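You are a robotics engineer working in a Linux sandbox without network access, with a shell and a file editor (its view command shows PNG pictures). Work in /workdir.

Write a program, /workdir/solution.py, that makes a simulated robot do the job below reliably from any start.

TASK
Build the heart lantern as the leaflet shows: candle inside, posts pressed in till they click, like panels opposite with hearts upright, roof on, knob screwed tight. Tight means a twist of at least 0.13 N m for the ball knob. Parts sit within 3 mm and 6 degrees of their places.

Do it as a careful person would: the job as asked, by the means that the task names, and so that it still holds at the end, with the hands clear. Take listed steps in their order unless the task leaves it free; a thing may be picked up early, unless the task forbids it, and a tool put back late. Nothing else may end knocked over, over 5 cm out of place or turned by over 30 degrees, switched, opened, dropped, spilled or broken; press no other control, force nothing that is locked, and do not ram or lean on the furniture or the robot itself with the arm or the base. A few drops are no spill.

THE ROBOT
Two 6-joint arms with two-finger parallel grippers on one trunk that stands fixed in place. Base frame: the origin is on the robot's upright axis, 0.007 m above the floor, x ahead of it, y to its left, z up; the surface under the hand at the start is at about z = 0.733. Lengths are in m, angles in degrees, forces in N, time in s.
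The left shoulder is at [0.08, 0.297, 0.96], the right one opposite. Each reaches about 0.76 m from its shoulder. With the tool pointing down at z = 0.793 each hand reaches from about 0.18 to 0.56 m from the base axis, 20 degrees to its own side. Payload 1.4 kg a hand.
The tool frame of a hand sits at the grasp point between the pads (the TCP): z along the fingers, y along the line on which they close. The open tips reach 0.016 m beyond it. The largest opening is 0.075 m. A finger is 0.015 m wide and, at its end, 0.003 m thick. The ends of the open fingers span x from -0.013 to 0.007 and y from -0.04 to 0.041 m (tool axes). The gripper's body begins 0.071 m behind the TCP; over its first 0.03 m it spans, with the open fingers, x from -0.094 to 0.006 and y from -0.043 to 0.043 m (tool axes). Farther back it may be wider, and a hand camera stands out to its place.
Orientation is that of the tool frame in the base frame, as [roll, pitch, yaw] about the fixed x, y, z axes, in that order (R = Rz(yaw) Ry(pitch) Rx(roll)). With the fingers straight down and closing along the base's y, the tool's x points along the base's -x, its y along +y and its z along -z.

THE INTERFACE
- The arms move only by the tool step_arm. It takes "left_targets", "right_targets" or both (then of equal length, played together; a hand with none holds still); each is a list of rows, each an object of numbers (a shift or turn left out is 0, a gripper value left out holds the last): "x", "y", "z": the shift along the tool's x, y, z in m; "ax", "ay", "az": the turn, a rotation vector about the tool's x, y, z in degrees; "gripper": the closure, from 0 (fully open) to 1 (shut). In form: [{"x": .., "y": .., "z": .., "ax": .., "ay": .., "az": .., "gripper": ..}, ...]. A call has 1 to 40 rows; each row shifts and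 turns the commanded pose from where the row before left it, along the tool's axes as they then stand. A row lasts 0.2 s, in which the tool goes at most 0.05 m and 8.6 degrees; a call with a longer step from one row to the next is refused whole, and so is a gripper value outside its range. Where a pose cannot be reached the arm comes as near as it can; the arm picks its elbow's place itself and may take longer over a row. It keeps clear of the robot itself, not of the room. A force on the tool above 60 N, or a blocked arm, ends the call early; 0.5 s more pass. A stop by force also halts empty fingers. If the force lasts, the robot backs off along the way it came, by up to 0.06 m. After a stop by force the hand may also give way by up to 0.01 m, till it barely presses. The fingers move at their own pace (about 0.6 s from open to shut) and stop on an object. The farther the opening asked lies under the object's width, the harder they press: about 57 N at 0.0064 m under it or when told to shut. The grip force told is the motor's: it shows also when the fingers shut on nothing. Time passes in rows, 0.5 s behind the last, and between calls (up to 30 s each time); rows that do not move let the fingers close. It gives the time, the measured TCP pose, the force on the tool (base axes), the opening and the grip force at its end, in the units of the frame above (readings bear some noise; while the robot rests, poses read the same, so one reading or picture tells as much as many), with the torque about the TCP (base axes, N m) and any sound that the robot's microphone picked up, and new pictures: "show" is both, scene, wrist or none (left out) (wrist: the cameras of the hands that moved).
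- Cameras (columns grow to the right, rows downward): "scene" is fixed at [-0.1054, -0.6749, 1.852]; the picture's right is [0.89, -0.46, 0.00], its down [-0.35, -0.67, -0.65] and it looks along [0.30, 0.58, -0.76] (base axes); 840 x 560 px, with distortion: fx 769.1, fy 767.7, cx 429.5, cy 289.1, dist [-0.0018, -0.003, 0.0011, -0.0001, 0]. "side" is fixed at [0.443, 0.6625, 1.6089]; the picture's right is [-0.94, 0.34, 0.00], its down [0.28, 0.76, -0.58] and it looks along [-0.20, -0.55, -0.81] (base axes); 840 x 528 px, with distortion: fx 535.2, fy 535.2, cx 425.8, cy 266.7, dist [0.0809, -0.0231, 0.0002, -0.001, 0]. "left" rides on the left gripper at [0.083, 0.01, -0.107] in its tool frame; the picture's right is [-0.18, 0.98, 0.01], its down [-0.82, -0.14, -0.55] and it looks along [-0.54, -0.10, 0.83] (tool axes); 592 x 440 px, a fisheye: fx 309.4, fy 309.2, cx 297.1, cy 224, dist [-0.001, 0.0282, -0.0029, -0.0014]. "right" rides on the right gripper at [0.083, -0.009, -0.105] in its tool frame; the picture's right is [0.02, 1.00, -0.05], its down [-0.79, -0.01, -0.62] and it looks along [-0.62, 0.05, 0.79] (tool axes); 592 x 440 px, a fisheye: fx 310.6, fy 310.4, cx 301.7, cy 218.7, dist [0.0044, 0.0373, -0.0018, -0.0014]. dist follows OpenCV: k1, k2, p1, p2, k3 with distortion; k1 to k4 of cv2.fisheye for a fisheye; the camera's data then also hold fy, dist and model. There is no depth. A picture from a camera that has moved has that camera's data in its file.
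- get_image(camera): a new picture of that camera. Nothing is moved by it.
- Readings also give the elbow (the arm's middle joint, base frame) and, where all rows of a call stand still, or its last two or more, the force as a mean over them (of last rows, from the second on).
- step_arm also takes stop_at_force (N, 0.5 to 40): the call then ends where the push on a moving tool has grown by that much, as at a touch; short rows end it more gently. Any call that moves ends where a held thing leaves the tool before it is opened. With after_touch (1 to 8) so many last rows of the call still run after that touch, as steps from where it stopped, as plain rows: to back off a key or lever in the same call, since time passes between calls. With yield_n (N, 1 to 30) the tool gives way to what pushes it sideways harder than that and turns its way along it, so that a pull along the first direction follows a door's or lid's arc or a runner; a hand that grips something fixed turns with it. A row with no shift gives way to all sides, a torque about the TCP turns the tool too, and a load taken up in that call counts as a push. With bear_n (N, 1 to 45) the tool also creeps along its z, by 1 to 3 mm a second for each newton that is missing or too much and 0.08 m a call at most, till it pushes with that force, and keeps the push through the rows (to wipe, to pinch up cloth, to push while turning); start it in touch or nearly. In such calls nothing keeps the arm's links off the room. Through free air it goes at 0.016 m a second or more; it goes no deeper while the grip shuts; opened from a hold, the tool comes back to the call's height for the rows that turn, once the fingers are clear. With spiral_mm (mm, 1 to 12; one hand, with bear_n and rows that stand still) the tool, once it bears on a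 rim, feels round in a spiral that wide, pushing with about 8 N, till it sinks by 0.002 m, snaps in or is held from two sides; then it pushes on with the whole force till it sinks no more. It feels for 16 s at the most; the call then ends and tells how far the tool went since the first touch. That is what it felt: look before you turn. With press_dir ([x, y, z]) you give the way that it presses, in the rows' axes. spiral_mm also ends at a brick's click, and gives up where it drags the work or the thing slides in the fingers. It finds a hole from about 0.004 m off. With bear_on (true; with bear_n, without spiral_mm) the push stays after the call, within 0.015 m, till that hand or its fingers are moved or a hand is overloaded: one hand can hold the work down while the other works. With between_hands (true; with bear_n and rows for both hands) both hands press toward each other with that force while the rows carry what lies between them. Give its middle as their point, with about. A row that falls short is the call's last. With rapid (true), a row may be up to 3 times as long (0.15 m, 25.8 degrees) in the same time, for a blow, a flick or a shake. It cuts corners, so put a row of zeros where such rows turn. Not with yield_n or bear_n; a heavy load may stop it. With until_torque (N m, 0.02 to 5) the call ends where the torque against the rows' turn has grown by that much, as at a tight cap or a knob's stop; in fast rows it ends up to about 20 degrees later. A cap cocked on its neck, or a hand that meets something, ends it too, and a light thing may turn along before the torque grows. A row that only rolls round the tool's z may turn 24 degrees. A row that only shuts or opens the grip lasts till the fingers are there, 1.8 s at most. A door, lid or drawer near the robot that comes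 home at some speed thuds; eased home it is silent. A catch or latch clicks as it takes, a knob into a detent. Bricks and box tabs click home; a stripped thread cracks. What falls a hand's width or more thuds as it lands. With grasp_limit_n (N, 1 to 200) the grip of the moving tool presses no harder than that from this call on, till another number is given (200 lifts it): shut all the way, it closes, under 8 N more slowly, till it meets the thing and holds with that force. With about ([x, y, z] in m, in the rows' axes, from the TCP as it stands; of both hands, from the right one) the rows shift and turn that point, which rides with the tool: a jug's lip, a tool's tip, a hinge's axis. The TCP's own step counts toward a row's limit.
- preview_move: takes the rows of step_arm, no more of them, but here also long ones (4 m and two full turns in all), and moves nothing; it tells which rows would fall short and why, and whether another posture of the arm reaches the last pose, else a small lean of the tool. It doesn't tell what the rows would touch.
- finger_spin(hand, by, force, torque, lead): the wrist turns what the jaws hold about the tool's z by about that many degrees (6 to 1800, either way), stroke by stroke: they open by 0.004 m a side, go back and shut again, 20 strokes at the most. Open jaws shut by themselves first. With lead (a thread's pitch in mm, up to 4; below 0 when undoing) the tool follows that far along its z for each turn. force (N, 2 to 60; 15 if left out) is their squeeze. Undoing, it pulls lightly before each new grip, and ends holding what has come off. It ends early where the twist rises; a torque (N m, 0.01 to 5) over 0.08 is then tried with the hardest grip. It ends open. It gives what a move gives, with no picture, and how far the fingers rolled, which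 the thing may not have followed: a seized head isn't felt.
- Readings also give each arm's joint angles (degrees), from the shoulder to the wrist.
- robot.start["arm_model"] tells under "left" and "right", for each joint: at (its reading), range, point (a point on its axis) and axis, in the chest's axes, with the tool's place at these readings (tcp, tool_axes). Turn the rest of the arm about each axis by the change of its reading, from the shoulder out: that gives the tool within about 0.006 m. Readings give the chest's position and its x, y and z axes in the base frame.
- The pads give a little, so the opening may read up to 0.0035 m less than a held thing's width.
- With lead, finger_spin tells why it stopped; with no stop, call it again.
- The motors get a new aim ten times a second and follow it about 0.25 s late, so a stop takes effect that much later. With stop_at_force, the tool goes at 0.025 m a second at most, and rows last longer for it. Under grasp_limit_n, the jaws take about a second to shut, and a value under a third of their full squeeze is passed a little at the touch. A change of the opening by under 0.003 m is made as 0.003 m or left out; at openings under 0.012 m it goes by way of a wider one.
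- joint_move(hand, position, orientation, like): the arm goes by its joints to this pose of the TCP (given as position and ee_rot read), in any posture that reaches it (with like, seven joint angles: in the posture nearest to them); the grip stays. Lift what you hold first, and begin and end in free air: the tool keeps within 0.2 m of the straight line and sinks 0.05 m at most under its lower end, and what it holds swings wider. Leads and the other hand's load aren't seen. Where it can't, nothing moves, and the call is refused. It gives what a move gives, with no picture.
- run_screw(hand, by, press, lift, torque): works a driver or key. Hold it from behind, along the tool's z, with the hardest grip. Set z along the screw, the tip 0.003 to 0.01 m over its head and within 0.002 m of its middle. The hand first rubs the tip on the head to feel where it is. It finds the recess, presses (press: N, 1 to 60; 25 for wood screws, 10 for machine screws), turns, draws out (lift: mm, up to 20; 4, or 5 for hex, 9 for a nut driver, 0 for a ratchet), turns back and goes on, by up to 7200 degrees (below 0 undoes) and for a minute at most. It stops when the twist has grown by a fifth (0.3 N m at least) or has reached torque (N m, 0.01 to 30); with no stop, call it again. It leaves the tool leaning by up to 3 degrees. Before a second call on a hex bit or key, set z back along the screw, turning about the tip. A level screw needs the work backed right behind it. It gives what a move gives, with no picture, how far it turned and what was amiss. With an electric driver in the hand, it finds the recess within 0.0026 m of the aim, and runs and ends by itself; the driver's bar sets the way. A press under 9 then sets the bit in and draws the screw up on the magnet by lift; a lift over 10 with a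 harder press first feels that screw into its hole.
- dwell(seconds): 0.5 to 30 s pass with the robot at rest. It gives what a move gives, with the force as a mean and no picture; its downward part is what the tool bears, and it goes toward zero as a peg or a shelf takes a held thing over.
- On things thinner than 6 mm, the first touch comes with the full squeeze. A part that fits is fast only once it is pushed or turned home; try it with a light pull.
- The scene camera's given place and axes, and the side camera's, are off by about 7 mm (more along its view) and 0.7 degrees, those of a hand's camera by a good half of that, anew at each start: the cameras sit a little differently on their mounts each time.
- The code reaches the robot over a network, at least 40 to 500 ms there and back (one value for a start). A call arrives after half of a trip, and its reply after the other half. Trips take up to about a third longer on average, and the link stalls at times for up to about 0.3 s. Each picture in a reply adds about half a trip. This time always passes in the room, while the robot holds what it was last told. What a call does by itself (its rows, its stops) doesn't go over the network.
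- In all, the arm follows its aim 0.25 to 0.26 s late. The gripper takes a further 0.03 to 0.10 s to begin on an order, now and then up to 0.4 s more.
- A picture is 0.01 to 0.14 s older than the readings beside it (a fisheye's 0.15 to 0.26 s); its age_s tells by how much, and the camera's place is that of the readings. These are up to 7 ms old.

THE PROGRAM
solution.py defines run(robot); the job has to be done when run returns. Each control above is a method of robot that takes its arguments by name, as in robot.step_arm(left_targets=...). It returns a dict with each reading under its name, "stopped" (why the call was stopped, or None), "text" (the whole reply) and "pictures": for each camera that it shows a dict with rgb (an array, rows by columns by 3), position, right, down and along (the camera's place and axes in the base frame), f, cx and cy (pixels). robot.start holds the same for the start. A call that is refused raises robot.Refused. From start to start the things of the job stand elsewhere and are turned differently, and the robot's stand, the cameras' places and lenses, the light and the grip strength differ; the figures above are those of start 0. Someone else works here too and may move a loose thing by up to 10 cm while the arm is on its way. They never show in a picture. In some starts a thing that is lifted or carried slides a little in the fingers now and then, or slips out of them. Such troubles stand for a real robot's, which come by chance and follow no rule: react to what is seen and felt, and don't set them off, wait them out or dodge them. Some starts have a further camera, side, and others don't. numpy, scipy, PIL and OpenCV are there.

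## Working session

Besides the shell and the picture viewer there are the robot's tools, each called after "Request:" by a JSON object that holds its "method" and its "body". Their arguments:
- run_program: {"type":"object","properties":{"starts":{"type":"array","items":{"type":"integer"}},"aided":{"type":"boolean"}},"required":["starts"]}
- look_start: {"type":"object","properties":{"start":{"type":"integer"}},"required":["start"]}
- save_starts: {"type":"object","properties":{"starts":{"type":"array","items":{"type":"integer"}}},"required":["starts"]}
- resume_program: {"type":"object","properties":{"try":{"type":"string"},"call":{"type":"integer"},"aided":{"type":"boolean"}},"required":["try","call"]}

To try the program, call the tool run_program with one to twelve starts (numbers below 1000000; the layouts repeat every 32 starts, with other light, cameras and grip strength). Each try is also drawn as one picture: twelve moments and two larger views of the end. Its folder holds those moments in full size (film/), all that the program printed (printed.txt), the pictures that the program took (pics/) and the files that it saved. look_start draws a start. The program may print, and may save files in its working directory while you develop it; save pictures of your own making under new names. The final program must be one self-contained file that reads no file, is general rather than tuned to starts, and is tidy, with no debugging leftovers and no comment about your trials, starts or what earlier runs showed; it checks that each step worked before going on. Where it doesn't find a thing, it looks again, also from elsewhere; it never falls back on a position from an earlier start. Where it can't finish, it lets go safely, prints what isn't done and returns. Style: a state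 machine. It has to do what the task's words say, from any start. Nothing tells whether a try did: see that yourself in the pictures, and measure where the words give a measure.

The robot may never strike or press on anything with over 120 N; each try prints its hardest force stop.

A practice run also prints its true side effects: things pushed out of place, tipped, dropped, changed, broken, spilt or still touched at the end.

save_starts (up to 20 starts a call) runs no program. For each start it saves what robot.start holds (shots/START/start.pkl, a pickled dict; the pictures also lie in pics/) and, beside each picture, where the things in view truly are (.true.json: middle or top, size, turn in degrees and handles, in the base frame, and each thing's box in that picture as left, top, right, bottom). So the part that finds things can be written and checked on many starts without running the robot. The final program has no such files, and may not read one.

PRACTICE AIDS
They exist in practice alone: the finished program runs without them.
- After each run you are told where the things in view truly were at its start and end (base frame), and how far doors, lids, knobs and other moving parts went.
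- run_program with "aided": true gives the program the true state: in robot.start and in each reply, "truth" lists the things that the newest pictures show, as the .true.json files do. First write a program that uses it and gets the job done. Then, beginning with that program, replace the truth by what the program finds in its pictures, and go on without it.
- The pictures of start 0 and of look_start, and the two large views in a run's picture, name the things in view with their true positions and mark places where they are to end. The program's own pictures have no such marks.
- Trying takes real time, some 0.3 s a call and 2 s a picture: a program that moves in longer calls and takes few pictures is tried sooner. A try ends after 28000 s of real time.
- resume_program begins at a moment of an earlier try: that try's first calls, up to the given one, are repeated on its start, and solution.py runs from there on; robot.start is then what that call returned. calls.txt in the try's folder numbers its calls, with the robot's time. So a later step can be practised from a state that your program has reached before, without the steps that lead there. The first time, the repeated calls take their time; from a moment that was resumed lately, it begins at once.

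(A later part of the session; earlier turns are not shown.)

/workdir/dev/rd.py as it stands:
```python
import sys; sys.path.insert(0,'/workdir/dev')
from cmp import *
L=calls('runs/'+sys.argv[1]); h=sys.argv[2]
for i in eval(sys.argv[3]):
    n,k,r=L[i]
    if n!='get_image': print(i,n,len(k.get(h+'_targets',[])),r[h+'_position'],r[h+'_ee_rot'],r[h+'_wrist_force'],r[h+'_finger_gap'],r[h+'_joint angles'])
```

```bash
cd /workdir && export OMP_NUM_THREADS=1 OPENBLAS_NUM_THREADS=1; grep -v "CONFIRM" runs/040_start2046/dbg.txt | awk '$1>=125 && $1<=146' | cut -c1-200; python3 dev/rd.py 040_start2046 right "range(137,146)" | cut -c1-170; echo; grep -v "look\|CONFIRM\|STATE\|odd\|  gap" runs/040_start2032/dbg.txt | awk '$1>=150 && $1<=300' | cut -c1-130
```

```text
125 STATE choose
125 PLAN post right seat 0 tilt 30 -0.06
125 STATE reach
130   look post rack [0.97 0] [-0.2 0.7 0 0 0 0.1] post [0.99 0] [-0.3 0.1 0 0 0 0.2] al [0.76 0.09] [0.79 0.15] 
130 STATE take
137   look post rack [0.95 0] [0.3 -0.4 0 0 0 -0.1] post [0.92 0] [0.1 0 0 0 0 0.2] al [0.76 0.17] [0.77 0.25] 
137    slip [0 -1.1 0.3 0 0 0.3]
138    gap 0.0189 19.6 55.2
142   look post rack [0.96 0] [-0.4 -0.5 0 0 0 -0.3] post [0.9 0] [-0.2 -1.1 -0.3 0.4 -0.1 -0.4] al [0.74 0.12] [0.77 0] 
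142 STATE line_up
143 STOP stopped in row 20 (right hand): the held thing left the tool; the commanded pose is now the measured one
144 SETBACK the right arm was stopped: stopped in row 20 (right hand): the held thing left the tool; the commanded pose is now the measured one
144 STATE recover
145 DROPPED post 0.0
138 step_arm 3 [0.5918, -0.3049, 0.8702] [178.6, 29.7, -172.9] [-1.2, -0.2, -0.2] 0.0189 [-1.7, 44.4, 0.0, 70.3, 36.1, 84.2, -7.7]
139 step_arm 13 [0.5915, -0.3063, 0.9001] [178.6, 29.7, -172.9] [-7.7, 1.4, -2.4] 0.0189 [-1.8, 43.3, 0.0, 65.3, 42.2, 84.2, -7.8]
140 dwell 0 [0.5918, -0.3054, 0.9002] [178.7, 29.7, -172.8] [-0.9, 0.7, -0.3] 0.0189 [-1.7, 43.3, 0.0, 65.3, 42.2, 84.3, -7.8]
143 step_arm 21 [0.4699, 0.0409, 0.9214] [175.6, 30.1, 173.5] [1.6, 0.2, 0.5] 0.0 [42.5, 46.3, 0.0, 54.7, 54.8, 109.1, 43.7]
144 joint_move 0 [0.4694, 0.0412, 0.9211] [175.6, 30.1, 173.6] [-0.8, -0.7, -1.1] 0.0 [42.6, 46.4, 0.0, 54.7, 54.9, 109.1, 43.7]
145 step_arm 0 [0.4694, 0.0412, 0.9212] [175.6, 30.1, 173.6] [-1.2, -0.2, 0.1] 0.0 [42.6, 46.3, 0.0, 54.7, 54.9, 109.1, 43.7]

154    PECK [-2.1 -1.3 -8.7 -0.2 0.7 -0.2]
155    down [-1.7 0 0.6 0 0.3 -0.1]
156        6 [-3.4 -3.6 3.3] [-0.7 -0.3 -1.8 -0.1 0.2 0]
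157        9 [2.1 1.9 8.3] [-1.1 -0.4 -2.3 -0.1 0.2 0]
157    pressed 9 False
164    SITS [0.38 0.15 0.86 0 0.12 0.1]
166 PLAN palm right seat 3 tilt 30 -0.78
178    slip [-0.1 -0.2 -0.3 0 -0.1 0.1]
180        6 [-1.5 -0.7 5.5] [-1.7 0 -2.4 -0.1 0.2 0]
181        9 [0.6 0.3 9.5] [-2.5 1.1 -3.6 -0.1 0.3 0.2]
182        12 [-0.7 -0.8 8.8] [-2.5 -0.3 -4.4 -0.2 0.6 0]
183        15 [0 -0.3 14.6] [-3.3 -0.3 -6.2 -0.3 0.9 0.2]
184        18 [-0.7 0.3 16.2] [-4.1 -0.9 -7.2 -0.4 0.9 0.2]
185        21 [-0.4 -0.1 18.1] [-4.6 -0.8 -8.3 -0.4 1.2 0.3]
186        24 [-0.4 0.2 20.5] [-5.6 -1.6 -10.5 -0.6 1.6 0.2]
187        27 [1.3 2.7 24.9] [-6.4 -2. -12.3 -0.7 1.8 0.3]
188        30 [1.6 1.4 25.2] [-8.4 -1.6 -16.5 -0.9 2. 0.3]
189        33 [2. 1.3 28.4] [-8.9 -1.9 -19.4 -1.1 2.4 0.3]
190        36 [1.7 2.1 29.5] [-9.5 -2.4 -20.8 -1. 2.5 0.5]
191        39 [0.1 0 32.8] [-10.7 -1.3 -21.3 -1.1 2.6 0.5]
192 STOP stopped in row 3 (right hand): the arm was blocked; the commanded pose is now the measured one
192 SOUND heard: snap
199    SITS [-0.17 0.03 0.18 0 -0.14 0.04]
201 PLAN post right seat 1 tilt 30 -0.06
212    slip [-1.1 -0.8 -0.1 0 -0.2 0]
218 NOWAY left False
218 NOWAY left False
228    PECK [-0.6 0.1 -10 -0.3 0.2 0.3]
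229    down [-0.1 -0.2 0.8 0.1 -0.1 0.1]
230        6 [-1.5 -0.8 5.] [-0.2 -0.6 -1. -0.1 0 0]
231        9 [-4.3 -4.5 5.7] [-1.7 -0.2 -1.9 -0.3 0.1 0.1]
232        12 [-3.8 -3.6 9.6] [-1.9 -0.6 -2.8 -0.5 0.1 0]
233        15 [-0.3 -0.2 14.1] [-0.9 -1.3 -3.4 -0.5 0.1 0]
234        18 [-4.4 -3.4 14.6] [-1.1 -2.5 -4.2 -0.8 0.4 0]
235        21 [-0.2 0.8 18.9] [-1. -2.3 -4.7 -0.7 0.3 -0.1]
235    pressed 21 False
242    SITS [-0.17 -0.12 1.25 0.11 -0.01 -0.34]
242 NOWAY left False
242 NOWAY left False
246 PLAN palm left seat 1 tilt 5 -0.05
261    approach [4.5 1.8 0.9 0 -0.1 0.6]
264    slip [-0.9 4.1 -0.8 0 -0.1 -0.6]
270    approach [4.3 2.3 0.7 0.2 -0.3 0.6]
273    slip [0.9 4.7 -1.8 -0.4 0 -0.4]
279    approach [4.2 1. 2. 0.1 -0.1 0.4]
282    slip [-0.2 4.3 -1.1 -0.1 0.2 -0.5]
284        6 [2.1 -1.3 7.8] [-0.8 -0.6 -1.3 0 -0.1 -0.3]
285        9 [-2.9 3.4 7.4] [-0.8 0.2 -1.7 -0.1 -0.2 -0.2]
286        12 [-0.3 1.3 10.9] [-1.1 -0.2 -1.8 0.1 -0.2 -0.3]
287        15 [-0.5 1.8 14.8] [-1.1 -0.2 -2.1 0.1 0 -0.4]
288        18 [0.8 0.5 17.8] [-1.5 0 -2.2 0.2 -0.2 -0.4]
289        21 [-0.1 1.1 21.3] [-1.6 0.1 -2.5 0.2 -0.2 -0.4]
290 SOUND heard: snap
290        24 [2.3 -0.1 22.8] [-1.3 0.7 -3.6 0.4 -0.3 -0.4]
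290    pressed 24 True
297    SITS [0.15 0.73 0.81 -0.41 0.05 -1.88]
299 PLAN post right seat 2 tilt 30 -0.06
```

```bash
cd /workdir && wc -l src/*
```

```text
    32 src/00_head.py
   110 src/10_geometry.py
   129 src/20_arm.py
   198 src/30_shapes.py
   192 src/40_vision.py
   458 src/50_world.py
   326 src/60_motion.py
   367 src/65_plan.py
   395 src/70_job.py
  2207 total
```

```bash
cd /workdir && cat src/60_motion.py
```

```text
# ---------------------------------------------------------------- moving

TRAVEL_ROOM = 0.02
AMPLE_ROOM = 0.03
ARM_TO_ARM = 0.04
SLACK = 3 * MM  # by about this much the balls that stand for an arm are bigger than the arm
# Joint swings (degrees) that shake an arm out of its friction.
SHAKE = np.array([0.6, 1.0, 1.0, 0.9, 0.7, 1.0])
MOST_LAG = 21  # degrees; an arm with a joint this far behind its command counts as blocked
LIGHT_TOUCH = 2.5  # N


def clearance(centres, radii, boxes):
    """For each set of balls, how far it keeps from the boxes, up to AMPLE_ROOM."""
    points, radii = centres.reshape(-1, 3), np.tile(radii, len(centres))
    low, high = np.array(points.T - radii - AMPLE_ROOM, order="C"), np.array(points.T + radii + AMPLE_ROOM, order="C")
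    room = np.full(len(points), AMPLE_ROOM)
    for box in boxes:
        middle, reach = box.frame[:3, 3:], np.abs(box.frame[:3, :3]) @ box.half[:, None] + box.pad
        near = np.flatnonzero(((high > middle - reach) & (low < middle + reach)).all(0))
        if len(near):
            room[near] = np.minimum(room[near], box.distance(points[near]) - radii[near])
    return room.reshape(centres.shape[:2]).min(1, initial=AMPLE_ROOM)


def withdrawn(tool, height):
    """The tool drawn up by this height; where it reaches under the edge of the robot's platform, it backs out too."""
    fingers, place = tool[..., :3, 2], tool[..., :3, 3]
    under = (fingers[..., :1] < -0.1) * np.clip(np.minimum(0.235 - place[..., :1], 0.86 - place[..., 2:]) / 0.025, 0, 1)
    return pose(np.asarray(height)[..., None] * (Z - under * fingers * (1, 1, 0))) @ tool


class Mover:
    """Drives the arms around what the World knows of."""

    def __init__(self, robot, world):
        self.robot, self.world = robot, world
        self.clicked = False  # whether a catch was heard since the present step began
        self.shunned = []  # tool poses that have not served

    def call(self, name, **arguments):
        try:
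            reply = getattr(self.robot, name)(**arguments)
        except self.robot.Refused as refusal:
            raise Setback(f"{name} was refused: {refusal}") from refusal
        for arm in self.world.arms:
            arm.read(reply)
        self.clicked |= "snap" in reply["text"]
        return reply

    def follow(self, arm, commands, gap=None):
        """Leads the arm through these commanded poses; tells whether they were all within its reach."""
        rows, reached, here = [], [], arm.command
        for command in commands:
            start, step = here, offset(here, command)
            count = int(max(length(step[:3]) / 0.035, length(step[3:]) / (7.5 * DEG))) + 1
            for k in range(1, count + 1):
                local = offset(pose(), inverse(here) @ nudged(start, step * k / count))
                shift, turn = local[:3].round(4), (local[3:] / DEG).round(1)
                rows.append(dict(zip(("x", "y", "z", "ax", "ay", "az"), np.r_[shift, turn].tolist())))
                here = here @ pose(shift, turn * DEG)
                reached.append(here)
        if gap is not None:
            rows[0]["gripper"] = float(np.clip(1 - gap / FULL_GAP, 0, 1))
        for first in range(0, len(rows), 40):
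            reply = self.call("step_arm", **{arm.name + "_targets": rows[first:first + 40]})
            if reply["stopped"] or "out of reach" in reply["text"]:
                self.slacken(arm)
                if reply["stopped"]:
                    raise Setback(f"the {arm.name} arm was stopped: {reply['stopped']}")
                say('REACH', [l for l in reply['text'].split('\n') if 'out of reach' in l])
                return False
            arm.command = reached[first:first + 40][-1]
        return True

    def slacken(self, arm):
        """Makes the arm's reading its command, after a move that ended at an unknown one."""
        arm.command = arm.reading
        self.call("joint_move", hand=arm.name, position=arm.command[:3, 3].tolist(),
                  orientation=Rotation.from_matrix(arm.command[:3, :3]).as_euler("xyz", degrees=True).tolist(),
                  like=np.insert(arm.angles, 2, 0).tolist())

    def grip(self, arm, gap):
        self.follow(arm, [arm.command] * 3, gap)

    def snapshot(self, *arms):
        self.call("dwell", seconds=0.5)
        pictures = [Picture(arm, self.robot.get_image(camera=arm.name)["pictures"][arm.name]["rgb"]) for arm in arms]
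        return Moment(self.world.arms, pictures)

    def obstacles(self, but=()):
        """Everything in the way but the arms, what they hold, and the given parts."""
        world = self.world
        boxes = [PLATFORM, Box(pose(), (0.1, -1, 0.5), (1.2, 1, world.level)), *world.fences]
        for part in world.known():
            if part.holder not in world.arms and part not in but:
                boxes += world.part_boxes(part, world.place(part))
        return boxes

    def unknown(self):
        """Where unseen parts may stand, as long as the table is not surveyed."""
        return [] if self.world.surveyed else [Box(pose(), (0.17, -0.7, 0.5), (0.9, 0.7, self.world.level + 0.155))]

    def other(self, arm):
        return self.world.arms[arm is self.world.arms[0]]

    def arm_boxes(self, arm, angles):
        """An arm in this posture, with what it holds, as an obstacle to the other one."""
        tool = arm.true_pose(angles, self.world.errors[arm])
        boxes = arm.boxes(angles, tool, arm.gap, ARM_TO_ARM)
        for part in self.world.known():
            if part.holder is arm:
                boxes += self.world.part_boxes(part, tool @ part.pose)
        return boxes

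    def bulk(self, arm):
        """Balls that fill the hand and what it holds."""
        balls, part, size = arm.hand_balls(arm.gap), self.world.load(arm), self.world.scale * MM
        if part:
            edges = part.shape.edges[::2]
            balls = np.r_[balls, np.c_[carry(part.pose, edges[:, :3] * size), edges[:, 12] * size]]
        return balls

    def room(self, arm, angles, balls, boxes, tools=None):
        """For each posture, how far the arm and the balls on its hand keep from the boxes.

        The robot keeps its arms off its own body by their readings, so that counts too.
        """
        if tools is None:
            tools = arm.true_pose(angles, self.world.errors[arm])
        centres = np.concatenate([carry(tools, balls[:, :3]), arm.link_centres(angles)[:, 3:]], 1)
        return np.minimum(clearance(centres, np.r_[balls[:, 3], LINK_RADII[3:]], boxes),
                          clearance(carry(arm.forward(angles), balls[:, :3]), balls[:, 3], TORSO))

    def route(self, arm, goal, narrow):
        """Postures that lead from the present one to the goal through free air, or None.

        The room asked for grows with the distance from a tight end; on a narrow route it does so later and less.
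        """
        other, (delay, enough) = self.other(arm), (25, 0.6 * TRAVEL_ROOM) if narrow else (2, TRAVEL_ROOM)
        balls, ends = self.bulk(arm), np.array([arm.solve(arm.command)[0], goal])
        groups = [(boxes, self.room(arm, ends, balls, boxes))
                  for boxes in (self.obstacles() + self.arm_boxes(other, other.angles), self.unknown()) if boxes]

        def free(postures):
            gain = np.maximum(length(postures[:, None] - ends) * 0.8 - delay, -5) * MM
            return np.all([self.room(arm, postures, balls, boxes) > np.minimum((end_room + gain).min(1), enough)
                           for boxes, end_room in groups], 0)

        def between(first, second):
            return np.linspace(first, second, int(length(second - first) / 2.5) + 2)

        if free(between(*ends)).all():
            return ends
        nodes = np.linspace(*ends, 900) + RANDOM.standard_normal((900, 6)) * RANDOM.uniform(4, 35, (900, 1))
        above = arm.solve(raised(arm.forward(ends)[:, None], np.arange(0.02, 0.17, 0.02)).reshape(-1, 4, 4))[0]
        nodes = np.clip(np.r_[above, RANDOM.permutation(nodes)], arm.limits[:, 0] + 3, arm.limits[:, 1] - 3)
        nodes = nodes[(np.abs(arm.solve(arm.forward(nodes))[0] - nodes).max(1) < 1) & (nodes[:, 2] > 18)
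                      & (lean(arm.forward(nodes)) > 110)]
        nodes = np.r_[ends, nodes[free(nodes)][:120]]
        costs = length(nodes[:, None] - nodes) + 5
        checked = set()
        for _ in range(300):
            following = dijkstra(costs, indices=1, return_predecessors=True)[1]
            if following[0] < 0:
                break
            path = [0]
            while path[-1] != 1:
                path.append(following[path[-1]])
            for a, b in set(itertools.pairwise(path)) - checked:
                if not free(between(nodes[a], nodes[b])).all():
                    costs[a, b] = costs[b, a] = 0
                    break
                checked.add((a, b))
            else:
                return nodes[path]
        say("NOWAY", arm.name, narrow)
        return None

    def travel(self, arm, tool, least_room=-2 * SLACK):
        """Takes the tool to a true pose, around all that is known; slowly, if there is only a narrow way."""
        arm.play = np.zeros(6)
        command = self.world.command_for(arm, self.world.reading_for(arm, tool))
        goal = np.clip(arm.solve(command)[0], arm.limits[:, 0] + 1, arm.limits[:, 1] - 1)
        if self.room(arm, goal[None], self.bulk(arm), self.obstacles()) < least_room:
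            raise NoWay(f"the {arm.name} arm has no room where it is to go")
        for narrow in (False, False, least_room < 0):
            route, commands = self.route(arm, goal, narrow), []
            for first, second in itertools.pairwise(() if route is None else route):
                postures = np.linspace(first, second, int(length(second - first) / (2 if narrow else 5)) + 2)[1:]
                commands += [*arm.forward(postures), arm.forward(second)]
            if commands and self.follow(arm, commands):
                return
        self.shunned.append(tool)
        raise NoWay(f"the {arm.name} arm finds no free way")

    def rest(self, arm):
        """Takes the arm up and out to its own side."""
        lift = 0.06 if self.world.load(arm) else 0
        self.travel(arm, arm.stance(0.26 + lift, 0.42, 1.02 + lift, 30, 15 + 200 * lift, 0))

    def rest_both(self, first):
        """Takes both arms to rest; where the first one is penned in, the other goes ahead."""
        try:
            self.rest(first)
        except NoWay:
            first = self.other(first)
            self.rest(first)
        self.rest(self.other(first))

    def lift(self, arm, height):
        """Moves the tool up from where it is."""
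        readings = withdrawn(arm.reading, np.linspace(0, height, int(height / 0.005) + 2))
        self.follow(arm, self.world.command_for(arm, readings))

    def rise(self, arm):
        """Moves the tool up till it has room all round, or as far as the arm goes."""
        heights, part = np.arange(0, 0.3, 0.01), self.world.load(arm)
        angles, margins = arm.solve(withdrawn(arm.reading, heights))
        count = np.cumprod(margins[1:] > 3).sum() + 1
        clear = self.room(arm, angles[:count], self.bulk(arm), self.obstacles() + self.unknown()) >= TRAVEL_ROOM
        height = heights[clear.argmax() if clear.any() else count - 1]
        if height and part and part.shape in RACKS:
            self.slide(part, raised(self.world.place(part), height))
        elif height:
            self.lift(arm, height)

    def sink(self, arm):
        """Moves what the arm holds, if anything, straight down till it is about to touch."""
        readings = raised(arm.reading, -np.arange(0, 0.4, 3 * MM))
        angles, margins = arm.solve(readings)
        free = (margins > 0) & (self.room(arm, angles, self.bulk(arm), self.obstacles()) > 0)
        if self.world.load(arm):
            self.follow(arm, self.world.command_for(arm, readings[:np.cumprod(free).sum() + 1]))

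    def let_go(self, arm):
        """Opens the fingers a little more and takes the hand up."""
        self.grip(arm, arm.gap + 0.012)
        if self.world.load(arm):
            self.world.load(arm).forget()
        self.rise(arm)

    def bearable(self, arm, reading, force, boxes=()):
        """Whether the command for pressing down with this force stays within the joints' limits and off the robot."""
        commands = self.world.command_for(arm, reading, force)
        angles, margins = arm.solve(commands)
        return ((margins > 0) & (np.abs(angles - arm.solve(reading)[0]).max(-1) < MOST_LAG)
                & (self.room(arm, angles, arm.hand_balls(0.02), boxes, commands) > 6 * MM))

    def shake_along(self, arm, commands, sizes, tip=(0, 0, 0)):
        """Follows the commands with all joints swinging to and fro, so that none stays stuck in its friction.

        The swings are matched so that the tip (tool axes) hardly moves.
        """
        angles = arm.solve(commands)[0]
        swings = grid(*[(1, -1)] * 6) * SHAKE
        tips = (arm.forward(angles[0] + np.r_[swings, np.zeros((1, 6))]) @ pose(tip))[:, :3, 3]
        swing = swings[length(tips[:-1] - tips[-1]).argmin()] * RANDOM.choice((1, -1))
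        beats = np.multiply.outer(sizes * (-1) ** np.arange(len(commands)), swing)
        shaken = commands @ inverse(arm.forward(angles)) @ arm.forward(angles + beats)
        return self.follow(arm, [*shaken, commands[-1]])

    def approach(self, arm, tool, tolerance, tip=(0, 0, 0)):
        """Goes straight to a true pose nearby, and shakes the arm till its tip has settled there."""
        wanted, at_tip = self.world.reading_for(arm, tool), pose(tip)
        command = self.world.command_for(arm, wanted)
        way = offset(arm.command, command)
        shares = np.linspace(0, 1, int(length(way[:3]) / 0.008) + 2)[1:, None]
        if not self.follow(arm, nudged(arm.command, shares * way)):
            self.shunned.append(tool)
            raise Setback(f"the {arm.name} arm fell short of its aim")
        for attempt in range(5):
            miss = offset(arm.reading @ at_tip, wanted @ at_tip)
            if length(miss * (1, 1, 0.5, 0.04, 0.04, 0.04)) < tolerance * (1 + 0.2 * attempt):
                return
            self.shake_along(arm, np.array([command] * 14), np.linspace(1.6, 0.3, 14), tip)
        say('   approach', mmdeg(offset(arm.reading @ at_tip, wanted @ at_tip)).round(1))

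    def slide(self, part, frame, force=0.0):
        """Slides a held part straight up or down to a pose, and bears on it there with the force."""
        arm, tool = part.holder, frame @ inverse(part.pose)
        height = (self.world.hand(arm) - tool)[2, 3]
        way = self.world.reading_for(arm, raised(tool, np.linspace(height, 0, int(abs(height) / 0.005) + 6)))
        commands = self.world.command_for(arm, way)
        if force:
            commands = np.r_[commands, self.world.command_for(arm, way[-1], np.linspace(0, force, 7)[1:])]
        self.shake_along(arm, commands, 0.8, part.pose[:3, 3])

    def vantages(self, arm, points, postures):
        """Tool poses, the best first, from which the arm's camera sees the points, clear of the other arm's postures.

        They look at the side of the other hand, whose own camera sees what it holds edge on.
        """
        other, count = self.other(arm), 4000
        tools = (pointing(RANDOM.uniform(-150, 150, count), RANDOM.uniform(5, 70, count))
                 @ turned(Z, RANDOM.uniform(-70, 70, count)))
        sights = (unit(RANDOM.uniform((-0.45, -0.5, 1), (0.45, -0.15, 1), (count, 3)))
                  * RANDOM.uniform(0.2, 0.5, (count, 1)))
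        middle = points.mean(0)
        tools = pose(middle - carry(tools @ arm.mount, sights[:, None])[:, 0]) @ tools
        angles, margins = arm.solve(tools)
        rays = unit(middle - (tools @ arm.mount)[:, :3, 3])
        edgewise = 1 - np.abs(rays @ other.forward(postures[-1])[:3, 1])
        merits = (-length(sights) / 0.12 - 3.5 * edgewise ** 3 - 6 * (rays[:, 2] + 0.55) ** 2
                  - length(angles - arm.angles) / 300)
        last = self.arm_boxes(other, postures[-1])
        boxes = self.obstacles() + [box for posture in (other.angles, *postures)
                                    for box in self.arm_boxes(other, posture)]
        order = np.argsort(-merits)
        order = order[margins[order] > 7]
        order = order[self.room(arm, angles[order], arm.hand_balls(arm.gap), boxes, tools[order]) >= AMPLE_ROOM][:40]
        blockers = self.obstacles() + last
        for k in order:
            camera = tools[k] @ arm.mount
            local, sight = carry(inverse(camera), points), points - camera[:3, 3]
            depth = free_depth(blockers + arm.boxes(angles[k], tools[k], arm.gap), camera[:3, 3], unit(sight))
            merits[k] += 4 * np.mean(arm.lens.shows(local, arm.lens.pixels(local)) & (depth > length(sight) - 0.012))
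        return tools[order[np.argsort(-merits[order])]]

    def watch(self, arm, points, tools):
        """Brings the other arm's camera, if it can, to where it sees the points while this arm works in these poses."""
        watcher = self.other(arm)
        for tool in self.vantages(watcher, points, arm.solve(tools)[0])[:12:2]:
            with contextlib.suppress(NoWay):
                return self.travel(watcher, tool, 0)
        return None
```

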